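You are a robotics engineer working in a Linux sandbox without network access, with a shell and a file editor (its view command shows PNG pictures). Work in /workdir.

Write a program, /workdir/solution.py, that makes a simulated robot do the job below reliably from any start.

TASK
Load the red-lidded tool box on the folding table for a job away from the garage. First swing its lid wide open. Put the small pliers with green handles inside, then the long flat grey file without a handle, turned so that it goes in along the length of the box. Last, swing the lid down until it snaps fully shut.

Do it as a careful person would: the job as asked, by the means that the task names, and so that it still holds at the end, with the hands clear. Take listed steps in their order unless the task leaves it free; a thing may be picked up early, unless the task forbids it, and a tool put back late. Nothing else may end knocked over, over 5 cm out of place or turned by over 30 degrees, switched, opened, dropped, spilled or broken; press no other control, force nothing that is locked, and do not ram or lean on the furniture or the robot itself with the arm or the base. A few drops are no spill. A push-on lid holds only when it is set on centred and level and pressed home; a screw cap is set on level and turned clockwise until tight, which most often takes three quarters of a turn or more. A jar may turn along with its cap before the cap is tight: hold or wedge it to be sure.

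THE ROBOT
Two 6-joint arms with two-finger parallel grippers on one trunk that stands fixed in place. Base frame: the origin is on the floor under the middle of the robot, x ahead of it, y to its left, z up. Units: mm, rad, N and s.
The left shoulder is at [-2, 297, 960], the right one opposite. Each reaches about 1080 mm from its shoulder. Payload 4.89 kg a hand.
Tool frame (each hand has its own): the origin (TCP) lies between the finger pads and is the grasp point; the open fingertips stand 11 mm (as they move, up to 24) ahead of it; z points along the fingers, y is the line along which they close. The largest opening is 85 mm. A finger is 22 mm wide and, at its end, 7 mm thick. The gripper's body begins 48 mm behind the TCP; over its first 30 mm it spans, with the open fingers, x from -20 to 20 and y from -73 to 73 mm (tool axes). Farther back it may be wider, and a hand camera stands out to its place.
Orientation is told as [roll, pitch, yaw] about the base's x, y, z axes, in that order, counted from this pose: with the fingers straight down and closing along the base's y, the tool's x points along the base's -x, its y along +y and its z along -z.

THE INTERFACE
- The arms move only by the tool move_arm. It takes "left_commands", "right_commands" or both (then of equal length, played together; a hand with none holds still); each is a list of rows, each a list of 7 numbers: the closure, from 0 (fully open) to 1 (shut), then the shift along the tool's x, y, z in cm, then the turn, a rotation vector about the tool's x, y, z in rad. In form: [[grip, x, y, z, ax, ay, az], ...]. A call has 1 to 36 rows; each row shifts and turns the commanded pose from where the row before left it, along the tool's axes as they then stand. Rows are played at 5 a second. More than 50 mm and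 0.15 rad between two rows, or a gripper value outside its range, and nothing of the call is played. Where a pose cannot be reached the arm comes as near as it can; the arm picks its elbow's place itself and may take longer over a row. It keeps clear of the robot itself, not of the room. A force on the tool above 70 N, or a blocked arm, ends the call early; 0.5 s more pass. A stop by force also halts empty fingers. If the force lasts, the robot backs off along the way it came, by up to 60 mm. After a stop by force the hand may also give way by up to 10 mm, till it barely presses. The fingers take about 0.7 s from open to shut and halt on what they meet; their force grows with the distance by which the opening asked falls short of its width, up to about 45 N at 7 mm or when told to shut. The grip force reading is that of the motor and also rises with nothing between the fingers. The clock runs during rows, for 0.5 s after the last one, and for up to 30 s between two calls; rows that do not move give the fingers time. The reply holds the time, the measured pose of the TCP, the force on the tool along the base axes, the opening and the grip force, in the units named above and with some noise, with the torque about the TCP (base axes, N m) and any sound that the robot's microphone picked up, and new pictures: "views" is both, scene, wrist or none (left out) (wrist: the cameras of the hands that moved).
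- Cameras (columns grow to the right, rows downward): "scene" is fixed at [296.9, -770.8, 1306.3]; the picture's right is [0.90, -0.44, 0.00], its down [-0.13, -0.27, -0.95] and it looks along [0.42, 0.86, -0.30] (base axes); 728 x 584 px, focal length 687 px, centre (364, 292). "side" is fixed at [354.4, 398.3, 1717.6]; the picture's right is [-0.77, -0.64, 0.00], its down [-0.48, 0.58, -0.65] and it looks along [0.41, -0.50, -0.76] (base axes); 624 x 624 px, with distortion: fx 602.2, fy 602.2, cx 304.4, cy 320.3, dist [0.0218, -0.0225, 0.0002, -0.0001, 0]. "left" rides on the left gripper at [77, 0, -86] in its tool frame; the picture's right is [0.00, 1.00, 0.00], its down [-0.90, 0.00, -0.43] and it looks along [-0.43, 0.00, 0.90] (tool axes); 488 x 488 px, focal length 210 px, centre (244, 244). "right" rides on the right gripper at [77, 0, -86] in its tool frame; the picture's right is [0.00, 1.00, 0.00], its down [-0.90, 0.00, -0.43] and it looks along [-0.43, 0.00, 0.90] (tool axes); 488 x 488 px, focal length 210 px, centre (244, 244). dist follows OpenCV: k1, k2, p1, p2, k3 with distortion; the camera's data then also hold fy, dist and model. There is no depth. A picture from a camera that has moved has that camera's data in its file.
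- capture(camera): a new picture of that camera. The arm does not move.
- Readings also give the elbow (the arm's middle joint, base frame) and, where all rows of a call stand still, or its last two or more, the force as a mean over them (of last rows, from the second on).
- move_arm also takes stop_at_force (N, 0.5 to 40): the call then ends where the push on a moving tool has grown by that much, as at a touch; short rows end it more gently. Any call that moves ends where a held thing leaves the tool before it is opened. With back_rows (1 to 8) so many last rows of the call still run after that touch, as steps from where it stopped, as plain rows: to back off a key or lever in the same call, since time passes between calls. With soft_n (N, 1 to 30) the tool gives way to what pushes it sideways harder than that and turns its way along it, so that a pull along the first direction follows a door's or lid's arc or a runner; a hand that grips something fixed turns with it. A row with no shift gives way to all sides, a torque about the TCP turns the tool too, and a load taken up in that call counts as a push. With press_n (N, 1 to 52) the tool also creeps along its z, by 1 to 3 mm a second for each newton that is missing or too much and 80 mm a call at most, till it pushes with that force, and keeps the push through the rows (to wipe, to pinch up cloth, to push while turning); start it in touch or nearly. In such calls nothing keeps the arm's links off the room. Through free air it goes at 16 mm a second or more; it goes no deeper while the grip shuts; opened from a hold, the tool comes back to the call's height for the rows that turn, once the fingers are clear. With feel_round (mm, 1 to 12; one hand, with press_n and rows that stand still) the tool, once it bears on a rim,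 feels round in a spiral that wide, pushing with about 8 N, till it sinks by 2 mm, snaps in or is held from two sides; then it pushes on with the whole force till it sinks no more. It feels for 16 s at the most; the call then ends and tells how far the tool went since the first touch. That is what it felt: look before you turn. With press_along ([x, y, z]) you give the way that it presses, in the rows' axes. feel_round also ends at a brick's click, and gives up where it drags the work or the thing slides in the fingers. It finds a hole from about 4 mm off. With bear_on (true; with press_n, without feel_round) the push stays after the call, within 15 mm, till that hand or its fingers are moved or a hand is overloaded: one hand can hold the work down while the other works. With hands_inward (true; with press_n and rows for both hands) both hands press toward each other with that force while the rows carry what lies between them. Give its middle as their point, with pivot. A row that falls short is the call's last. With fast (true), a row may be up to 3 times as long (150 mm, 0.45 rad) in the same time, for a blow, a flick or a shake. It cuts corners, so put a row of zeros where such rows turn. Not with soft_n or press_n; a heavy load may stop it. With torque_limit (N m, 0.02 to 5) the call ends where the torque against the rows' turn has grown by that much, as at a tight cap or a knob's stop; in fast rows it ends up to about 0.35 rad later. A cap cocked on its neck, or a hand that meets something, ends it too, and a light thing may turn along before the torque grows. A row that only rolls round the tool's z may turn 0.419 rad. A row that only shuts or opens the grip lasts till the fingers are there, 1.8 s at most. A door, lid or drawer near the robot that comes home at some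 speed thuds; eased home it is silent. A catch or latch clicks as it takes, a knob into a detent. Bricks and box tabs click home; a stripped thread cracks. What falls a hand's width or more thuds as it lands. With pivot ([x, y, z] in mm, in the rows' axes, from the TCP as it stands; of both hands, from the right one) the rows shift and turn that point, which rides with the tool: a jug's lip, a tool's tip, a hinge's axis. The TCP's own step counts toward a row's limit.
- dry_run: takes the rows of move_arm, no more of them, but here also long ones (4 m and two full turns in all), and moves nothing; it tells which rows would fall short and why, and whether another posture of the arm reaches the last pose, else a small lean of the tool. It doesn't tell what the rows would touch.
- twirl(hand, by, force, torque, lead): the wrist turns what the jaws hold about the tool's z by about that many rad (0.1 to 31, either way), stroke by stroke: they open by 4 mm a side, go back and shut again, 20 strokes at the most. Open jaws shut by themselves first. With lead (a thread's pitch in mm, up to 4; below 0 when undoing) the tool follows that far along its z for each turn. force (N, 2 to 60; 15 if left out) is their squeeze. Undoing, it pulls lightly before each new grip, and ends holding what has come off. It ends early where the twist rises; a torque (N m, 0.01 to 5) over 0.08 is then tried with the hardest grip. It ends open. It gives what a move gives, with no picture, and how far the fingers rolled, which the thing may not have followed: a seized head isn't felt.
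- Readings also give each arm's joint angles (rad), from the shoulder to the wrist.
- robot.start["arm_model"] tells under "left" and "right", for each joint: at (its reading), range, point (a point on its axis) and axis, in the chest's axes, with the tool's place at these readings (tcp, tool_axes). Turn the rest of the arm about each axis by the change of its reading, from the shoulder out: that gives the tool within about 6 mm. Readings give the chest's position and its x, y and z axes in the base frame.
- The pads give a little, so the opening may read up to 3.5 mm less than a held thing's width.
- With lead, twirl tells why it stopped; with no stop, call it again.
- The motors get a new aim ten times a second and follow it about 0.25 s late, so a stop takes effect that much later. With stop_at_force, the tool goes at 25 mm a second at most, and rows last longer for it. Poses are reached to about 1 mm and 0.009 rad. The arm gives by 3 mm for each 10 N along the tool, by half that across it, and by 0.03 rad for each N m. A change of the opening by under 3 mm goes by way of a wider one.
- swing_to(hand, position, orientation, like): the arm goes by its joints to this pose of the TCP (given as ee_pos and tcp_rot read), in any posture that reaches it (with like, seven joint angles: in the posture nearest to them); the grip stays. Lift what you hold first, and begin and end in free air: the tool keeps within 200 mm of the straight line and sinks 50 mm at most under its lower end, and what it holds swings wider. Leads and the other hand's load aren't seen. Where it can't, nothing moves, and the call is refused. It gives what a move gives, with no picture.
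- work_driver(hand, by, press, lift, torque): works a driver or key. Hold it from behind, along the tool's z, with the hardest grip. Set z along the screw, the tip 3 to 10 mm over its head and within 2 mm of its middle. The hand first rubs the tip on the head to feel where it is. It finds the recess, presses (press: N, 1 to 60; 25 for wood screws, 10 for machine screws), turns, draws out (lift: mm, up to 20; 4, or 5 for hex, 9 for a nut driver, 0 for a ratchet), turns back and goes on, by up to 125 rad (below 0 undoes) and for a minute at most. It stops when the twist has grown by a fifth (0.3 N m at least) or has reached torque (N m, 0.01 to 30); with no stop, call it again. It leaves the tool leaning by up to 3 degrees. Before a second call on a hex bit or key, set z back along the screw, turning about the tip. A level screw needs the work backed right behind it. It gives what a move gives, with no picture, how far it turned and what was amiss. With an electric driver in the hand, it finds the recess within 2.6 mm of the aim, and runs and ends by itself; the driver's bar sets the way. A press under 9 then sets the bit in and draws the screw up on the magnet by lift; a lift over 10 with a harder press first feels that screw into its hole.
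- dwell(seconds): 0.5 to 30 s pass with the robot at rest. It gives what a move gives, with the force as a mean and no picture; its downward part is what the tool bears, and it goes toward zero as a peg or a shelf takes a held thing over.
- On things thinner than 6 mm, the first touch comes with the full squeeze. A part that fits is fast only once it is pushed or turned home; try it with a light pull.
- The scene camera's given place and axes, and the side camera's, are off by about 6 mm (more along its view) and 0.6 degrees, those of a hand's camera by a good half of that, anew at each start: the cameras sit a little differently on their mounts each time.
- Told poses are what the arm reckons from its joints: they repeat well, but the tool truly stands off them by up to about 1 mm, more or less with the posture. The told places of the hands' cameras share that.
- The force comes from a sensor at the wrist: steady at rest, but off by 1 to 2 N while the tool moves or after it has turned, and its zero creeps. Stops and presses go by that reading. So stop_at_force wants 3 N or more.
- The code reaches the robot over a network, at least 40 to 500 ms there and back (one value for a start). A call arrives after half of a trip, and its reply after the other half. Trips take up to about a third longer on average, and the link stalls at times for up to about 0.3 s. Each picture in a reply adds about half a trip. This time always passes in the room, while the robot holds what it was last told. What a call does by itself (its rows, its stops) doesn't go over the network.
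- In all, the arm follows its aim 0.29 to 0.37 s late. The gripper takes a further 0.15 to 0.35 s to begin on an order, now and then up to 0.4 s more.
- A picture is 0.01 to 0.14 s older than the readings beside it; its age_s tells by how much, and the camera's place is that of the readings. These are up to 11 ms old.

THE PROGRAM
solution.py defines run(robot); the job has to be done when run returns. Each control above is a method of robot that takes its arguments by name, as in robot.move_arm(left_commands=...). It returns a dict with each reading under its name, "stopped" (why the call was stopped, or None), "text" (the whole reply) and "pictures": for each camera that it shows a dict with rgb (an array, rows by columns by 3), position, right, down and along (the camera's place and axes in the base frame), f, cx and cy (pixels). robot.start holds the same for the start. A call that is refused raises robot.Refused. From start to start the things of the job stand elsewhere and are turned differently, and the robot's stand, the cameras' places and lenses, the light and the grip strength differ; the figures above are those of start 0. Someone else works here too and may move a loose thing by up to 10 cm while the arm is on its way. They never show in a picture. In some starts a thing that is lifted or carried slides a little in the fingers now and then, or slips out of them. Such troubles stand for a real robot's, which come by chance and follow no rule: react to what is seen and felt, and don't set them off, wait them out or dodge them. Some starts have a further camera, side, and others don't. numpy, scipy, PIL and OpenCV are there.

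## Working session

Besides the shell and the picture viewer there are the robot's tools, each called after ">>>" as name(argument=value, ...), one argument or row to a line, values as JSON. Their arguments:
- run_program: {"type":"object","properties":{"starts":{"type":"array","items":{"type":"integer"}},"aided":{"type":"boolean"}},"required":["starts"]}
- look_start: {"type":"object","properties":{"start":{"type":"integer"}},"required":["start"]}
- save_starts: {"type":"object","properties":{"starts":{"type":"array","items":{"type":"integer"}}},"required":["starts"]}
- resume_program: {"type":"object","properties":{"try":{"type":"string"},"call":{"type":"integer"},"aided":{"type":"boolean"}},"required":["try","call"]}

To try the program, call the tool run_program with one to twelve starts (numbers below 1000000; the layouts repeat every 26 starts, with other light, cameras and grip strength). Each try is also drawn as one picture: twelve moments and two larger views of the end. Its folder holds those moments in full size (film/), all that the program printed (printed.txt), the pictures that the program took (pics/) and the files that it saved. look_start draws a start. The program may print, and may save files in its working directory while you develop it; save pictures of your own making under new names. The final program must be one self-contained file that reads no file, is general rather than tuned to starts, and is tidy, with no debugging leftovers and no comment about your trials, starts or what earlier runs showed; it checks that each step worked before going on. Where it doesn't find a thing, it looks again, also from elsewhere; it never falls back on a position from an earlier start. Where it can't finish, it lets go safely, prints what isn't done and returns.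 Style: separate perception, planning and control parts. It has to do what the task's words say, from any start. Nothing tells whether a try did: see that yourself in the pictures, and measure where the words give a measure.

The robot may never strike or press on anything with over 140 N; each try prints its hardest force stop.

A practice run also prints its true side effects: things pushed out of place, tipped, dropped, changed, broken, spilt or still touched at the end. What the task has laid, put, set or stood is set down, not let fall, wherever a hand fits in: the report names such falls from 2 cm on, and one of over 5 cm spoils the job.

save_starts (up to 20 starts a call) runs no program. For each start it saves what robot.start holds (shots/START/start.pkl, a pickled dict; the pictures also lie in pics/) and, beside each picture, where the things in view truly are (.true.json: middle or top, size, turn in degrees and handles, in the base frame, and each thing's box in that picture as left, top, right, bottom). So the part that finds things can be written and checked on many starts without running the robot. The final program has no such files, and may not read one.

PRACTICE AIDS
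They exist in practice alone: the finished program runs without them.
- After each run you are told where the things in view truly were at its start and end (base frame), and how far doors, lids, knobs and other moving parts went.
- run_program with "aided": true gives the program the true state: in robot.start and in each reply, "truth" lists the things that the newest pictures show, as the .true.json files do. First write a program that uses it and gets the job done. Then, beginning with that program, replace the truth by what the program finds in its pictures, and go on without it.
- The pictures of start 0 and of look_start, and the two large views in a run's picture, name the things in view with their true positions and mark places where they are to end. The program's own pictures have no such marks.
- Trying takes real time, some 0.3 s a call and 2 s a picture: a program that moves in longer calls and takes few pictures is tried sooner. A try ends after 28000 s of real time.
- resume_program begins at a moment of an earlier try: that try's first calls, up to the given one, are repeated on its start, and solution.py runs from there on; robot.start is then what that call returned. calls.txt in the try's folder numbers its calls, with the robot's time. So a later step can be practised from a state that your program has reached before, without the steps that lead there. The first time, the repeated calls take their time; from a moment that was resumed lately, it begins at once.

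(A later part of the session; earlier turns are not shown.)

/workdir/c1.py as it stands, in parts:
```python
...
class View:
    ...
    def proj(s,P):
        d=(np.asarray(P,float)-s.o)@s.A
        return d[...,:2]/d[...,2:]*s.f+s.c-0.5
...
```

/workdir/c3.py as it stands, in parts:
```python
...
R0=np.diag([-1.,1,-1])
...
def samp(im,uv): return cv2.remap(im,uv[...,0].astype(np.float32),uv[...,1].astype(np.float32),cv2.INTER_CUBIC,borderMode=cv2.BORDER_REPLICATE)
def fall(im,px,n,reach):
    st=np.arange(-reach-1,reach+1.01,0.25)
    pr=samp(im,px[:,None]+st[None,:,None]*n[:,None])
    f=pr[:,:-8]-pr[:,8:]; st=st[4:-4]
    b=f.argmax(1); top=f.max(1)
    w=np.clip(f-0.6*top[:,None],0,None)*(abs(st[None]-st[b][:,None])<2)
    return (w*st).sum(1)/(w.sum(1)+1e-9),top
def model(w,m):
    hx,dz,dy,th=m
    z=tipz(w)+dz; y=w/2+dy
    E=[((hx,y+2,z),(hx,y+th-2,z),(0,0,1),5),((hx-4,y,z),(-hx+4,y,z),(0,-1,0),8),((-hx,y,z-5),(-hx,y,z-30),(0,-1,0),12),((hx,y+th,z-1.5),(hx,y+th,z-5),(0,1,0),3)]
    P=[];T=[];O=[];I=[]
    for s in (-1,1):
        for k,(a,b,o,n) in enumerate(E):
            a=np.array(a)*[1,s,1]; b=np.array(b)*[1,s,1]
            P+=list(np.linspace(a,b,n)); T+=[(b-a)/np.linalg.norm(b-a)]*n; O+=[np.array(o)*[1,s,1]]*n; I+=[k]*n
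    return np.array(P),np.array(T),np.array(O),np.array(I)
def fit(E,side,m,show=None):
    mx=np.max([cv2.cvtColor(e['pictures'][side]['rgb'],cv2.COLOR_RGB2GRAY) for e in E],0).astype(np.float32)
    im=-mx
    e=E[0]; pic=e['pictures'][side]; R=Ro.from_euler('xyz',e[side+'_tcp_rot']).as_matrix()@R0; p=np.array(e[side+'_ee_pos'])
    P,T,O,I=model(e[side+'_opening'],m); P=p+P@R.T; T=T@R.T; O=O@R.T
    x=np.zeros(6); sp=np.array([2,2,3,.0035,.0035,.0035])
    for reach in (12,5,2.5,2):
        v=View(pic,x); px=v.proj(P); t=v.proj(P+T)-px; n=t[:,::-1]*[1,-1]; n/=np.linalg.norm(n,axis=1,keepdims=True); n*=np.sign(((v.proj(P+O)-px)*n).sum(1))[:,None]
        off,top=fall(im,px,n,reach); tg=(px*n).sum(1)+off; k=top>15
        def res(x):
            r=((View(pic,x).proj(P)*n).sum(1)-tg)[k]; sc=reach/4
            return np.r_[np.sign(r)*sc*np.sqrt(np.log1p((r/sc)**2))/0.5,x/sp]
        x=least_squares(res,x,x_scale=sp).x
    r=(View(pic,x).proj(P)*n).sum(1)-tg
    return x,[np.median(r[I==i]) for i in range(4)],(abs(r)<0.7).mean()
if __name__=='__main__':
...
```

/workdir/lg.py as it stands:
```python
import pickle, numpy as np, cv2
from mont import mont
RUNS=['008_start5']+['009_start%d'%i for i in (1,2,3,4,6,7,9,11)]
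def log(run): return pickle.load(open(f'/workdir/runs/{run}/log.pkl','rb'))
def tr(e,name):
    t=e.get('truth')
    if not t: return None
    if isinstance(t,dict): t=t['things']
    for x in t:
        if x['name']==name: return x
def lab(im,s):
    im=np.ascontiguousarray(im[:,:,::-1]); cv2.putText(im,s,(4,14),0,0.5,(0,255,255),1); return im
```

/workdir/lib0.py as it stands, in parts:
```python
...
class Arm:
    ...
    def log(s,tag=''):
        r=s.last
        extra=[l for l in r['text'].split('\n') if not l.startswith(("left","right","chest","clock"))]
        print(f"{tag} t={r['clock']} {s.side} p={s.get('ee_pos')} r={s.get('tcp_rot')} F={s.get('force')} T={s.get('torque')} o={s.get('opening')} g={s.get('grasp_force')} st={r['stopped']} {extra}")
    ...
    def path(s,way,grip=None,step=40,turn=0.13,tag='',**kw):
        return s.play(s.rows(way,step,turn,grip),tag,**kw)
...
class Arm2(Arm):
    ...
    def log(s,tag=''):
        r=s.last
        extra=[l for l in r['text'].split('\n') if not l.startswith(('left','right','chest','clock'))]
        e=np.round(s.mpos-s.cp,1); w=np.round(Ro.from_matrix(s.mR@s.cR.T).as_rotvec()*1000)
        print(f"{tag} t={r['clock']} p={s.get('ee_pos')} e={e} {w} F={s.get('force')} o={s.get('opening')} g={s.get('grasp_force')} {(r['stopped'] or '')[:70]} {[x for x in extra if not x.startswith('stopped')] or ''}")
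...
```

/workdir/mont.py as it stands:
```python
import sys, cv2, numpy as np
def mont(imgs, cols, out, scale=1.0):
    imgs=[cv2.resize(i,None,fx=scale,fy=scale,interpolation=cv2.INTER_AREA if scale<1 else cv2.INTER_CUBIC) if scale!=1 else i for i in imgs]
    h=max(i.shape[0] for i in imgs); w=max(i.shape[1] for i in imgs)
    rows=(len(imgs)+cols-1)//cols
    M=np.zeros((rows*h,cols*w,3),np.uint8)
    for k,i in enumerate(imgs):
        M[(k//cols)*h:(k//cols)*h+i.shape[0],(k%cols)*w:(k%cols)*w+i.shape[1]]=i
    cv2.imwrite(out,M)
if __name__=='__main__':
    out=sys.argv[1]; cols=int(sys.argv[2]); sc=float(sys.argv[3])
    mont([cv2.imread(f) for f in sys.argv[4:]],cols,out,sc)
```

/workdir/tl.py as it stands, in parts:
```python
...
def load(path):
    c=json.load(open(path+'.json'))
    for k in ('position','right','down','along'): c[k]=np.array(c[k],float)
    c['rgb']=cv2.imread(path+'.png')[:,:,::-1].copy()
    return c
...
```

View /workdir/v/a.png

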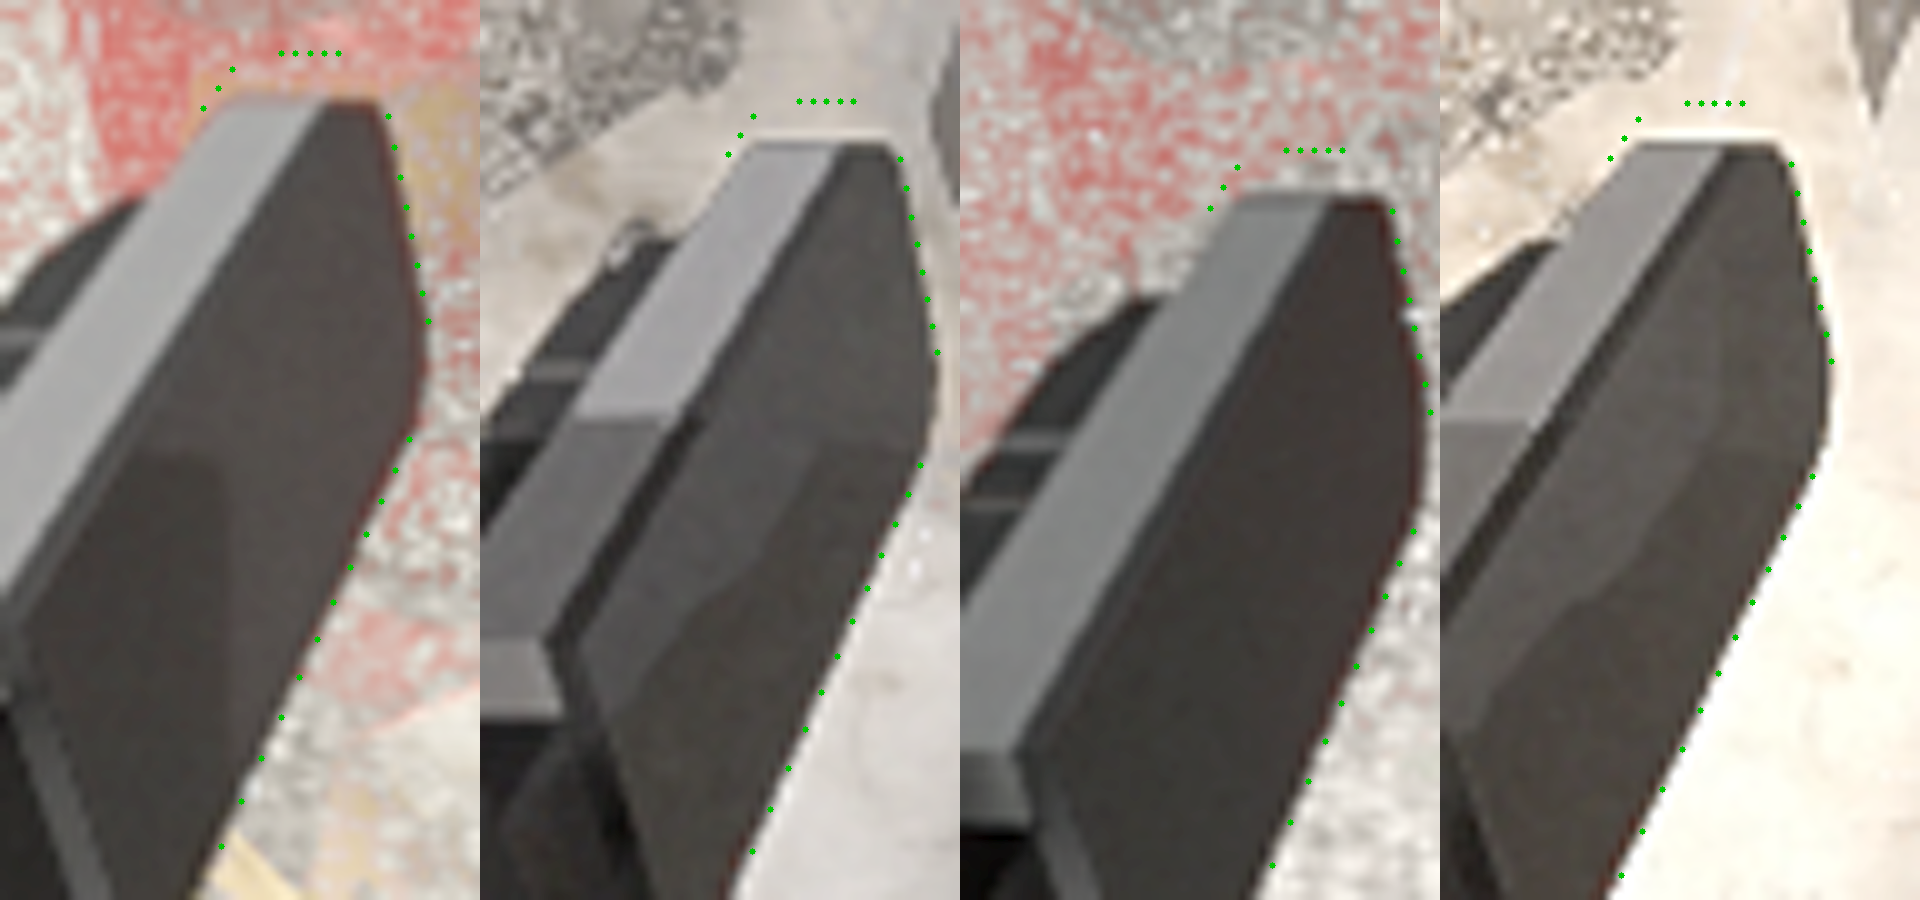

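```bash
cd /workdir && python3 - <<'E'
s=open('c3.py').read()
s=s.replace("E=[((hx,y+2,z),(hx,y+th-2,z),(0,0,1),5),((hx-4,y,z),(-hx+4,y,z),(0,-1,0),8),((-hx,y,z-5),(-hx,y,z-30),(0,-1,0),12),((hx,y+th,z-1.5),(hx,y+th,z-5),(0,1,0),3)]",
"E=[((10,y+1.5,z-2.5),(10,y+th-1.5,z-2.5),(0,0,1),6),((5,y,z),(-5,y,z),(0,-1,0),8),((-hx,y,z-7),(-hx,y,z-30),(0,-1,0),12),((hx,y+th,z-5),(hx,y+th,z-9),(0,1,0),3)]")
s=s.replace("sp=np.array([2,2,3,.0035,.0035,.0035])","sp=np.array([2.5,2.5,5,.004,.004,.004])").replace("(12,5,2.5,2)","(16,8,4,2,2)")
open('c3.py','w').write(s)
E
python3 c3.py
```

```text
008_start5 right [ 1.6  1.8 -3.6] [ 0.5 -1.1 -1.7] [-0.08  0.02  0.05  1.43] 0.91  sift [ 1.4 -1.8  4.1] [ 4.2 -7.2  9.9]
008_start5 left [ 0.  -2.7  9.4] [ 0.6 -0.6 -3.9] [-0.03  0.12 -0.    1.49] 0.9  sift [-0.2 -3.4  5.4] [-0.4 -0.2 -0.7]
009_start1 right [0.4 2.  5.1] [-0.7 -0.7 -1.5] [-0.24  0.06 -0.01  0.68] 0.88  sift [-0.2  2.5  1.9] [-1.4 -1.1 -0.4]
009_start1 left [ 0.7 -1.6 -0.9] [1.4 1.2 0.7] [0.01 0.07 0.04 1.29] 0.9  sift [ 0.3 -1.8 -1.3] [ 4.   3.8 -0.9]
009_start2 right [ 2.4  2.5 -1.6] [-1.5  0.7  1.1] [-0.3   0.15 -0.05  1.24] 0.88  sift [0.  0.3 2.2] [-4.5  1.8  2.2]
009_start2 left [ 4.  -0.9  1.8] [ 0.5 -0.3 -2.3] [-0.13  0.12  0.02  1.12] 0.91  sift [ 4.4 -3.2  2.9] [-3.7 -3.8  0.5]
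009_start3 right [1.3 3.  1.8] [-1.  -1.5 -3.3] [-0.15  0.06 -0.03  1.12] 0.88  sift [-0.2  3.1 -0.5] [-2.9 -0.1  3.2]
009_start3 left [-2.5 -2.2 10.9] [0.5 0.6 4.1] [-0.13  0.09 -0.01  1.58] 0.88  sift [-3.4 -2.9  6.4] [-5.3  5.3  1.4]
009_start4 right [ 2.8 -1.  -2.2] [ 0.1 -2.  -4.3] [-0.06  0.04 -0.    0.96] 0.86  sift [ 0.3 -1.7 -1.8] [-3.  -3.3 -2.5]
009_start4 left [-0.   1.1 -2.1] [0.2 0.7 2. ] [-0.08  0.09 -0.01  1.18] 0.9  sift [-0.2  0.3 -0.8] [3.  2.6 3. ]
009_start6 right [ 0.3  0.5 -2.8] [-0.1 -0.8 -2.7] [-0.13  0.1  -0.03  1.31] 0.9  sift [-0.2 -1.3  0.5] [-1.   2.  -1.4]
009_start6 left [-1.2  0.4  8.1] [0.7 0.3 0.2] [-0.05  0.01  0.04  1.64] 0.9  sift [-2.5 -0.8  4.8] [ 0.3  6.3 -1.5]
009_start7 right [-3.7 -2.5 -3.2] [ 1.3 -0.5 -0.5] [-0.14  0.1   0.01  1.  ] 0.88  sift [-0.2 -2.6 -2. ] [ 2. -2. -4.]
009_start7 left [ 2.8  0.  -6. ] [ 0.2  0.9 -1.8] [-0.1   0.02  0.02  1.43] 0.9  sift [ 2.5 -0.4 -5. ] [-2.5  3.5 -2.2]
009_start9 right [-1.8 -2.5  4.7] [ 1.2 -1.1  0.4] [-0.1   0.05  0.03  1.57] 0.9  sift [-0.2 -1.5  1.7] [ 7.4 -1.5 -5.9]
009_start9 left [-1.6  2.4  8.9] [-0.8  0.9  0.2] [-0.07  0.08  0.01  1.33] 0.9  sift [-2.   1.3  5.6] [-7.4  1.1  1.9]
009_start11 right [ 0.4 -1.1 -6.8] [-0.   0.   0.7] [-0.15  0.12 -0.01  1.46] 0.86  sift [-0.1 -0.8 -6.5] [ 1.6 -1.1  2.7]
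009_start11 left [-1.   2.6 -0. ] [-0.6 -1.6 -0.2] [-0.11  0.1  -0.01  1.22] 0.9  sift [-0.6  2.7  0.6] [ 1.1 -3.7 -0.3]
[11, 0, 0, 7] [ 3.319e-01  7.615e-01  1.749e-01  6.000e-04 -4.000e-04 -1.000e-03] [1.3102e+00 1.1110e+00 3.0919e+00 3.3000e-03 2.8000e-03 3.8000e-03] [-0.11312422  0.07706622  0.00240725  1.27929587] [ 2.69224406e-01  1.05567937e-01  1.19234538e+00  1.33045787e-04
 -2.79389277e-04 -7.17460302e-04]
```

```bash
cd /workdir && sed -i 's/,((hx,y+th,z-5),(hx,y+th,z-9),(0,1,0),3)\]/]/; s/for i in range(4)\],/for i in range(3)],/' c3.py && python3 c3.py | tail -1 && cat > c5.py <<'E'
from c3 import *
cal2=pickle.load(open('cal2.pkl','rb'))
def wb(rgb):
    a=rgb.astype(np.float32); mx=a.max(2); mn=a.min(2)
    k=(mx<250)&(mx>50)&(mx-mn<0.35*mx)
    m=np.median(a[k]/a[k].mean(1,keepdims=True),0)
    return a/m
def red(a): return a[...,0]-a[...,1]-abs(a[...,1]-a[...,2])
def lidpts(sh):
    b,a,z0,h,r,dr,f,cx=sh
    P=[]
    secs=[(0,0)]+[(h-f+f*np.sin(t),dr+f*(1-np.cos(t))) for t in np.radians([0,22,45,68,90])]
    for v,i in secs:
        rr=max(r-i,1.)
        for q,(sx,sy) in enumerate([(1,1),(-1,1),(-1,-1),(1,-1)]):
            for t in np.radians(90*q+np.array([0,22,45,68,90])):
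                P.append([cx+sx*(b-i-rr)+rr*np.cos(t),sy*(a-i-rr)+rr*np.sin(t),z0+v])
    return np.array(P)
PV=np.array([105.5,0,125])
def world(P,pose,phi):
    Q=(P-PV)@Ro.from_euler('y',phi).as_matrix().T+PV
    return Q@Ro.from_euler('z',pose[3]).as_matrix().T+pose[:3]
def hidden(px):
    dx=abs(px[:,0]-243.5); y=px[:,1]
    return (dx>238)|(y<5)|(y>380)|((y>266+np.clip(dx-95,0,None)*0.45)&(dx>60))
def outline(v,W,step=6):
    px=v.proj(W); h=cv2.convexHull(px.astype(np.float32),returnPoints=False)[:,0]
    a=h; b=np.roll(h,-1); L=np.linalg.norm(px[b]-px[a],axis=1); c=np.r_[0,np.cumsum(L)]
    s=np.arange(0,c[-1],step); k=np.searchsorted(c,s,'right')-1; t=(s-c[k])/L[k]
    da=(W[a[k]]-v.o)@v.A[:,2]; db=(W[b[k]]-v.o)@v.A[:,2]; t=t*da/(t*da+(1-t)*db)
    d=(px[b]-px[a])[k]/L[k,None]; n=d[:,::-1]*[1,-1]
    return a[k],b[k],t[:,None],n
def camfix(fix,w):
    # extra turn about the finger tips
    tip=np.array([0,22,120.]); return np.r_[fix[:3]-np.cross(w,tip),fix[3:]+w]
if __name__=='__main__':
    D=[]
    for ri,run in enumerate(RUNS):
        for e in log(run):
            if e['tag'] in('calR','pre','away','open','empty') and tr(e,'tool box lid'):
                l=tr(e,'tool box lid'); b=tr(e,'tool box') or bb; bb=b
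                pose=np.array([(b['centre'][0]+l['pivot'][0]-105.5)/2,(b['centre'][1]+l['pivot'][1])/2,740,np.radians(b['yaw']+90)])
                a=wb(e['pictures']['right']['rgb'])
                D.append(dict(ri=ri,run=run,tag=e['tag'],pic=e['pictures']['right'],pose=pose,phi=np.radians(l['now']),im=red(a),k=2*ri+int(l['now']>50)))
    n=len(RUNS)
    sh0=np.array([104,200,124,53,18,4,12,0.]); x=np.r_[sh0,np.zeros(3*n+3*2*n)]
    sp=np.r_[np.full(8,5.),np.full(3*n,.0035),np.tile([.4,.4,.003],2*n)]; x0=x.copy()
    def cam(d,x): return View(d['pic'],camfix(cal2[d['run'],'right'],x[8+3*d['ri']:][:3]))
    def pose(d,x):
        q=x[8+3*n+3*d['k']:][:3]; return d['pose']+[q[0],q[1],0,q[2]]
    for reach in (8,4,2.5,2):
        P=lidpts(x[:8])
        for d in D:
            v=cam(d,x); W=world(P,pose(d,x),d['phi']); a,b,t,nn=outline(v,W); px=v.proj(W[a]*(1-t)+W[b]*t)
            off,top=fall(d['im'],px,nn,reach); k=~hidden(px)&(top>12)
            d['s']=(a[k],b[k],t[k],nn[k],((px*nn).sum(1)+off)[k]); d['px']=px[k]
        def raw(x):
            P=lidpts(x[:8]); out=[]
            for d in D:
                a,b,t,nn,tg=d['s']; W=world(P,pose(d,x),d['phi']); out.append((cam(d,x).proj(W[a]*(1-t)+W[b]*t)*nn).sum(1)-tg)
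            return out
        def res(x):
            r=np.concatenate(raw(x)); sc=reach/4
            return np.r_[np.sign(r)*sc*np.sqrt(np.log1p((r/sc)**2))/1.5,(x-x0)/sp]
        x=least_squares(res,x,x_scale=sp,max_nfev=8).x
        print(np.round(x[:8],1),np.median(abs(np.concatenate(raw(x)))))
    print(np.round(x[8:8+3*n].reshape(-1,3)*1e3,1)); print(np.round(x[8+3*n:].reshape(-1,3)*[1,1,57],1).T)
    ims=[]
    for d,r in zip(D,raw(x)):
        if d['ri']==1:
            im=cv2.resize(lab(d['pic']['rgb'],d['tag'])[:400],None,fx=1.3,fy=1.3,interpolation=cv2.INTER_CUBIC)
            for p,nn,rr in zip(d['px'],d['s'][3],r):
                q=(p+.5)*1.3; cv2.line(im,tuple(int(u) for u in q),tuple(int(u) for u in q-nn*rr*10),(0,255,0),1)
            ims.append(im)
    mont(ims,3,'v/a.png')
E
time python3 c5.py
```

```text
 -2.75653544e-04 -7.36565084e-04]
[104.8 200.4 125.9  52.6  16.5   2.6  11.7  -1.3] 0.577052045003569
[104.1 199.5 125.4  55.3  15.6   1.6  15.1  -1.3] 0.43506358407648804
[103.9 199.3 125.3  55.8  15.4   1.6  15.3  -1.3] 0.40424164942666607
[103.9 199.2 125.3  55.9  15.4   1.5  15.2  -1.3] 0.3828059158732202
[[ 6.1 -0.1 -0.4]
 [ 5.3 -2.5 -2. ]
 [-1.1 -1.1 -0.5]
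 [ 2.6  2.5  0. ]
 [ 1.6 -2.1 -3.1]
 [ 3.9  4.3 -0.9]
 [ 2.1  2.2  0.3]
 [11.5 -0.1 -0.6]
 [ 3.5 -1.6  1.2]]
[[ 0.1  0.3  0.2  0.3  0.5 -0.4  0.5  0.1  0.6 -0.3  0.6  0.5  0.8 -0.1
   0.5 -0.2  0.3  0.4]
 [-0.3 -0.1  0.5  0.3  0.1  0.   0.1  0.2  0.1  0.1 -0.1 -0.1 -0.1 -0.2
   0.1 -0.1  0.2  0. ]
 [ 0.  -0.1  0.1  0.2 -0.  -0.1  0.   0.1  0.1 -0.2 -0.  -0.2  0.  -0.2
  -0.  -0.1  0.1  0. ]]
real	1m22.024s
user	1m27.396s
sys	0m0.832s
```

View /workdir/v/a.png

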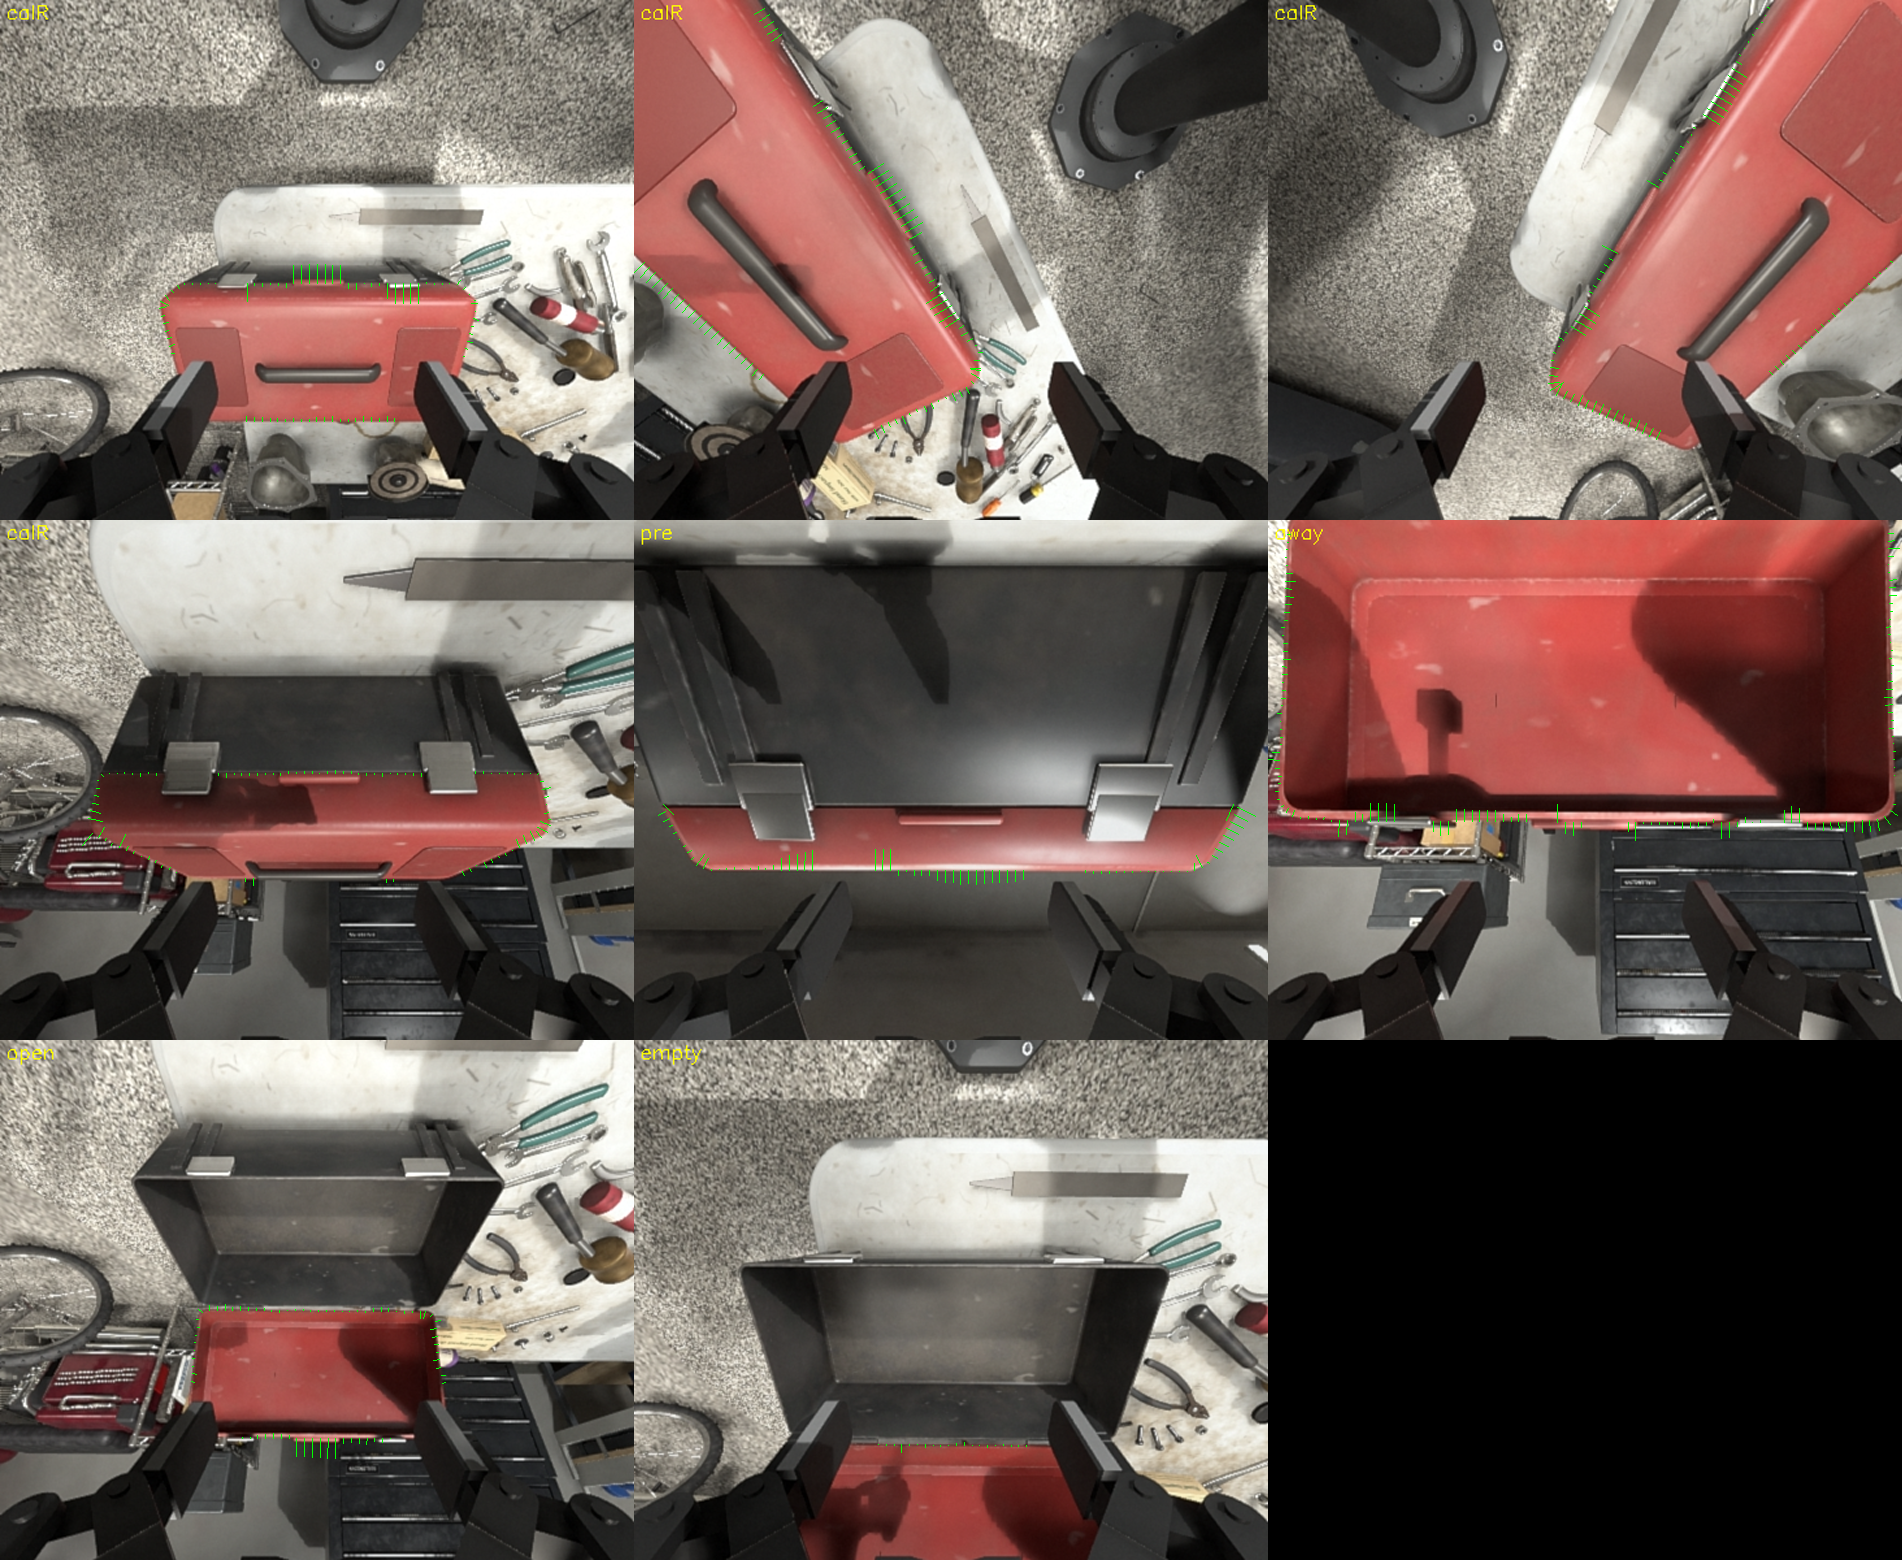

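```bash
cd /workdir && head -c 1500 runs/009_start1/calls.txt; ls runs/009_start1/pics | head; cat runs/009_start1/pics/003_right.json; grep -h -i "short" runs/*/printed.txt | head -5 | cut -c1-900; cat > c6.py <<'E'
from c3 import *
ims=[]
for i,side in [(2,'right'),(4,'right'),(6,'right'),(11,'right'),(9,'left'),(0,'right'),(10,'right'),(17,'right')]:
    s=pickle.load(open(f'shots/{i}/start.pkl','rb')); v=View(s['pictures']['scene'])
    R=Ro.from_euler('xyz',s[side+'_tcp_rot']).as_matrix()@R0; p=np.array(s[side+'_ee_pos'])
    c=v.proj(p+R@[20,0,-80]); x0=int(max(0,c[0]-120)); y0=0; S=2
    im=cv2.resize(v.rgb[y0:y0+260,x0:x0+240,::-1],None,fx=S,fy=S,interpolation=cv2.INTER_CUBIC); im=(255*(im/255.)**0.55).astype(np.uint8)
    P=[(x,0,z) for x in range(-80,121,20) for z in range(-180,21,20)]
    for q,uv in zip(P,(v.proj(p+np.array(P)@R.T)-[x0,y0]+.5)*S):
        cv2.circle(im,tuple(int(t) for t in uv),2,(0,0,255) if q[0] in(0,100) or q[2] in(0,-100) else (0,220,0),-1)
    ims.append(im)
mont(ims,4,'v/a.png')
E
python3 c6.py
```

```text
1 2.2 s move_arm
2 5.1 s move_arm
3 8.5 s move_arm
4 13.9 s move_arm
5 17.7 s move_arm
6 20.6 s move_arm
7 23.0 s move_arm
8 25.3 s move_arm
9 32.4 s move_arm
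10 34.9 s move_arm
11 36.4 s move_arm
12 38.9 s move_arm
13 41.5 s move_arm
14 45.3 s move_arm
15 48.4 s move_arm
16 52.0 s move_arm
17 57.5 s move_arm
18 60.9 s move_arm
19 64.7 s move_arm
20 66.7 s move_arm
21 69.5 s move_arm
22 70.9 s move_arm
23 73.4 s move_arm
24 75.4 s move_arm
25 77.8 s move_arm
26 81.0 s move_arm
27 83.8 s move_arm
28 86.6 s move_arm
29 89.0 s move_arm
30 91.7 s move_arm
31 96.1 s move_arm
32 100.0 s move_arm
33 104.4 s move_arm
34 107.0 s move_arm
35 109.9 s move_arm
36 111.3 s move_arm
37 113.9 s move_arm
38 115.9 s move_arm
39 118.3 s move_arm
40 121.5 s move_arm
41 124.2 s move_arm
42 127.2 s move_arm
43 129.4 s move_arm
44 132.0 s move_arm
45 136.4 s move_arm
000_left.json
000_left.png
000_right.json
000_right.png
000_scene.json
000_scene.png
000_side.json
000_side.png
002_right.json
002_right.png
{'stopped': None, 'text': 'right hand would fall short: row 1 (row 1: joint 3 at its end (1 is at the shoulder); short by 527.0 mm and 0.0 rad; no clear posture reaches the last pose from here)', 'right hand would fall short': 'row 1 (row 1: joint 3 at its end (1 is at the shoulder); short by 527.0 mm and 0.0 rad; no clear posture reaches the last pose from here)', 'truth': [{'name': 'tool box lid', 'centre': [1000.0, -53.0, 958.0], 'handles': [[992.0, -53.0, 1069.0]], 'moves': 'turns', 'axis': [0.0, 1.0, 0.0], 'pivot': [931.0, -53.0, 865.0], 'now': 105.0, 'shut_open': [0.0, 105.0]}, {'name': 'small pliers', 'centre': [820.0, 2.0, 751.0], 'size': [136.0, 33.0, 12.0], 'yaw': 89.0, 'tilt': 0, 'foot_top_z': [745.0, 757.0]}, {'name': 'tool box', 'centre': [825.0, -52.0, 802.0], 'size': [400.0, 208.0, 123.0], 'yaw': -90.0, 'tilt': 0, 'foot_top_z': [740.0, 864.0]}, {'name': 'flat file', 'centrcat: runs/009_start1/pics/003_right.json: No such file or directory
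```

View /workdir/v/a.png

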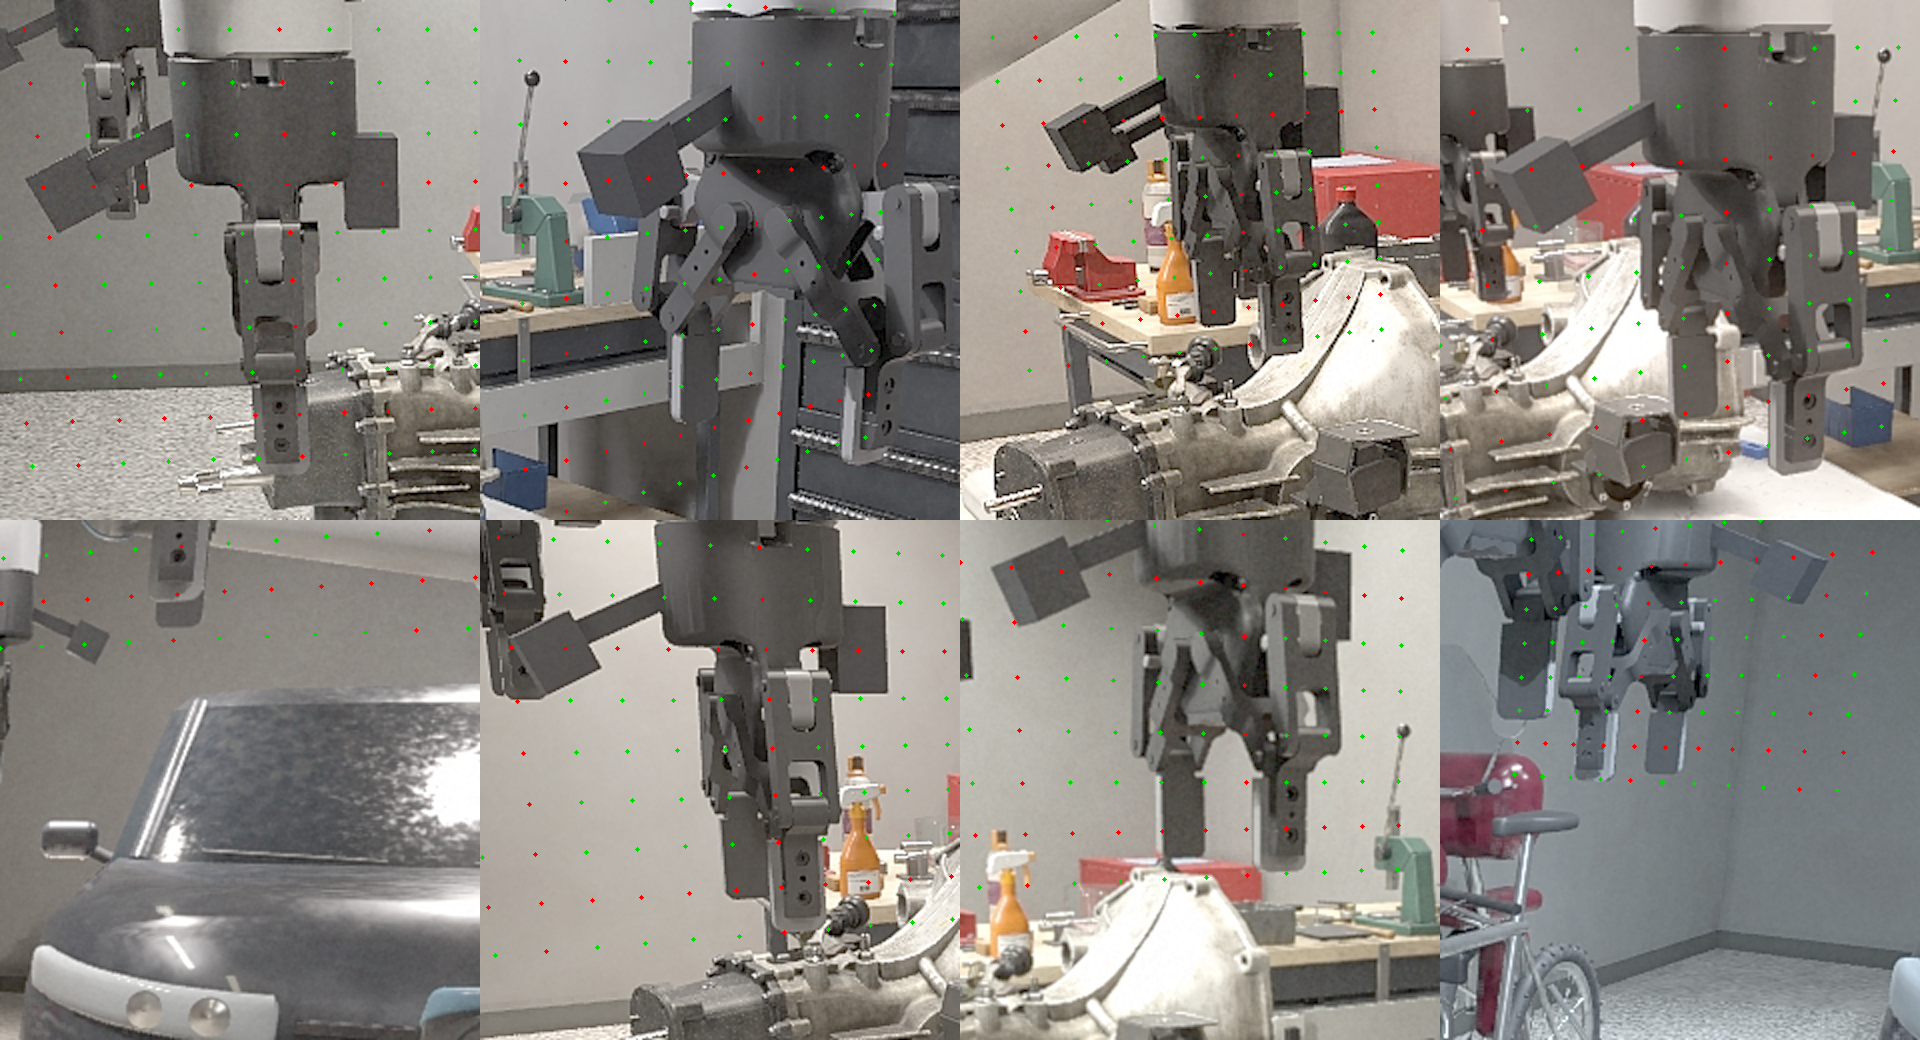

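```bash
cd /workdir && cat > c7.py <<'E'
from c5 import *
ims=[]; acc=[]
for run in RUNS:
    L=log(run)
    for e in L:
        if e['tag']=='over' and 'left' in e['pictures']:
            t=[tr(x,'small pliers') for x in L if x['tag']=='calL'][-1]; y=np.radians(t['yaw']); a=np.array([np.cos(y),np.sin(y),0]); b=np.array([np.sin(y),-np.cos(y),0])
            v=View(e['pictures']['left'],cal2[run,'left']); S=4
            s=np.arange(-75,80,1/S); u=np.arange(-30,40,1/S)
            P=np.array(t['centre'][:2]+[747.])+s[None,:,None]*a+u[:,None,None]*b
            o=samp(wb(v.rgb),v.proj(P)); 
            teal=(o[...,1]-o[...,0])/(o[...,1]+10); acc.append(teal)
            ims.append(np.clip(o[...,::-1],0,255).astype(np.uint8)); print(run,t['centre'],np.round(np.median(o[teal>0.3],0)),np.round(np.percentile(teal[teal>0.15],[20,50,80]),2))
m=np.mean(acc,0); ims.append(cv2.cvtColor(np.clip(m*400,0,255).astype(np.uint8),cv2.COLOR_GRAY2BGR))
for k in range(-20,72,6):
    c=m[:,int((k+75)*4)]>0.22; d=np.diff(c.astype(int)); print(k,np.round(u[np.nonzero(d)[0]],1))
mont(ims,3,'v/a.png')
E
python3 c7.py; python3 - <<'E'
import sys; sys.path.insert(0,'/workdir')
from lg import *
L=log('009_start7')
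for e in L: 
    t=tr(e,'small pliers handle')
    if t: print(t); break
E
```

```text
008_start5 [722.0, 213.0, 746.0] [54. 89. 85.] [0.21 0.29 0.35]
009_start1 [672.0, 163.0, 746.0] [55. 91. 89.] [0.26 0.32 0.37]
009_start2 [672.0, 163.0, 746.0] [ 68. 110. 108.] [0.23 0.3  0.35]
009_start3 [672.0, 213.0, 746.0] [58. 94. 91.] [0.23 0.28 0.33]
009_start4 [722.0, 163.0, 746.0] [52. 87. 85.] [0.23 0.32 0.37]
009_start6 [672.0, 213.0, 746.0] [44. 72. 70.] [0.22 0.28 0.33]
009_start7 [672.0, 213.0, 746.0] [60. 97. 96.] [0.25 0.31 0.36]
009_start9 [672.0, 163.0, 746.0] [39. 65. 63.] [0.21 0.29 0.35]
009_start11 [672.0, 163.0, 746.0] [ 64. 103.  99.] [0.21 0.29 0.34]
-20 []
-14 [-9.2 -3.5 13.8 18.2]
-8 [-11.2  -2.   10.5  20.5]
-2 [-12.5  -2.8  11.2  21.8]
4 [-13.8  -3.2  12.   23. ]
10 [-15.   -9.2  -8.8  -3.8  12.5  24. ]
16 [-15.8  -9.8  -9.5  -4.2  12.8  24.8]
22 [-16.2 -11.   -9.2  -4.5  13.   19.   19.8  25.5]
28 [-16.8 -11.8  -9.   -4.8  13.2  18.8  20.2  25.5]
34 [-16.8 -11.8  -9.   -5.   13.5  18.8  20.2  25.5]
40 [-16.5 -11.5  -9.2  -5.   13.5  18.8  20.2  25.2]
46 [-16.2 -11.   -9.2  -5.   13.5  18.5  20.   25. ]
52 [-15.8 -11.   -8.8  -4.8  13.2  18.   20.   24.5]
58 [-15.2 -10.8  -8.2  -4.5  12.8  17.5  19.8  23.8]
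64 [-14.2 -12.2  -8.8  -4.2  12.5  23. ]
70 []
{'name': 'small pliers handle', 'centre': [682.0, 229.0, 746.0], 'handles': [[484.0, 1615.0, 6.0]], 'moves': 'turns', 'axis': [0.0, 0.0, 1.0], 'pivot': [692.0, 178.0, 746.0], 'now': 0.0, 'shut_open': [0.0, -28.0]}
```

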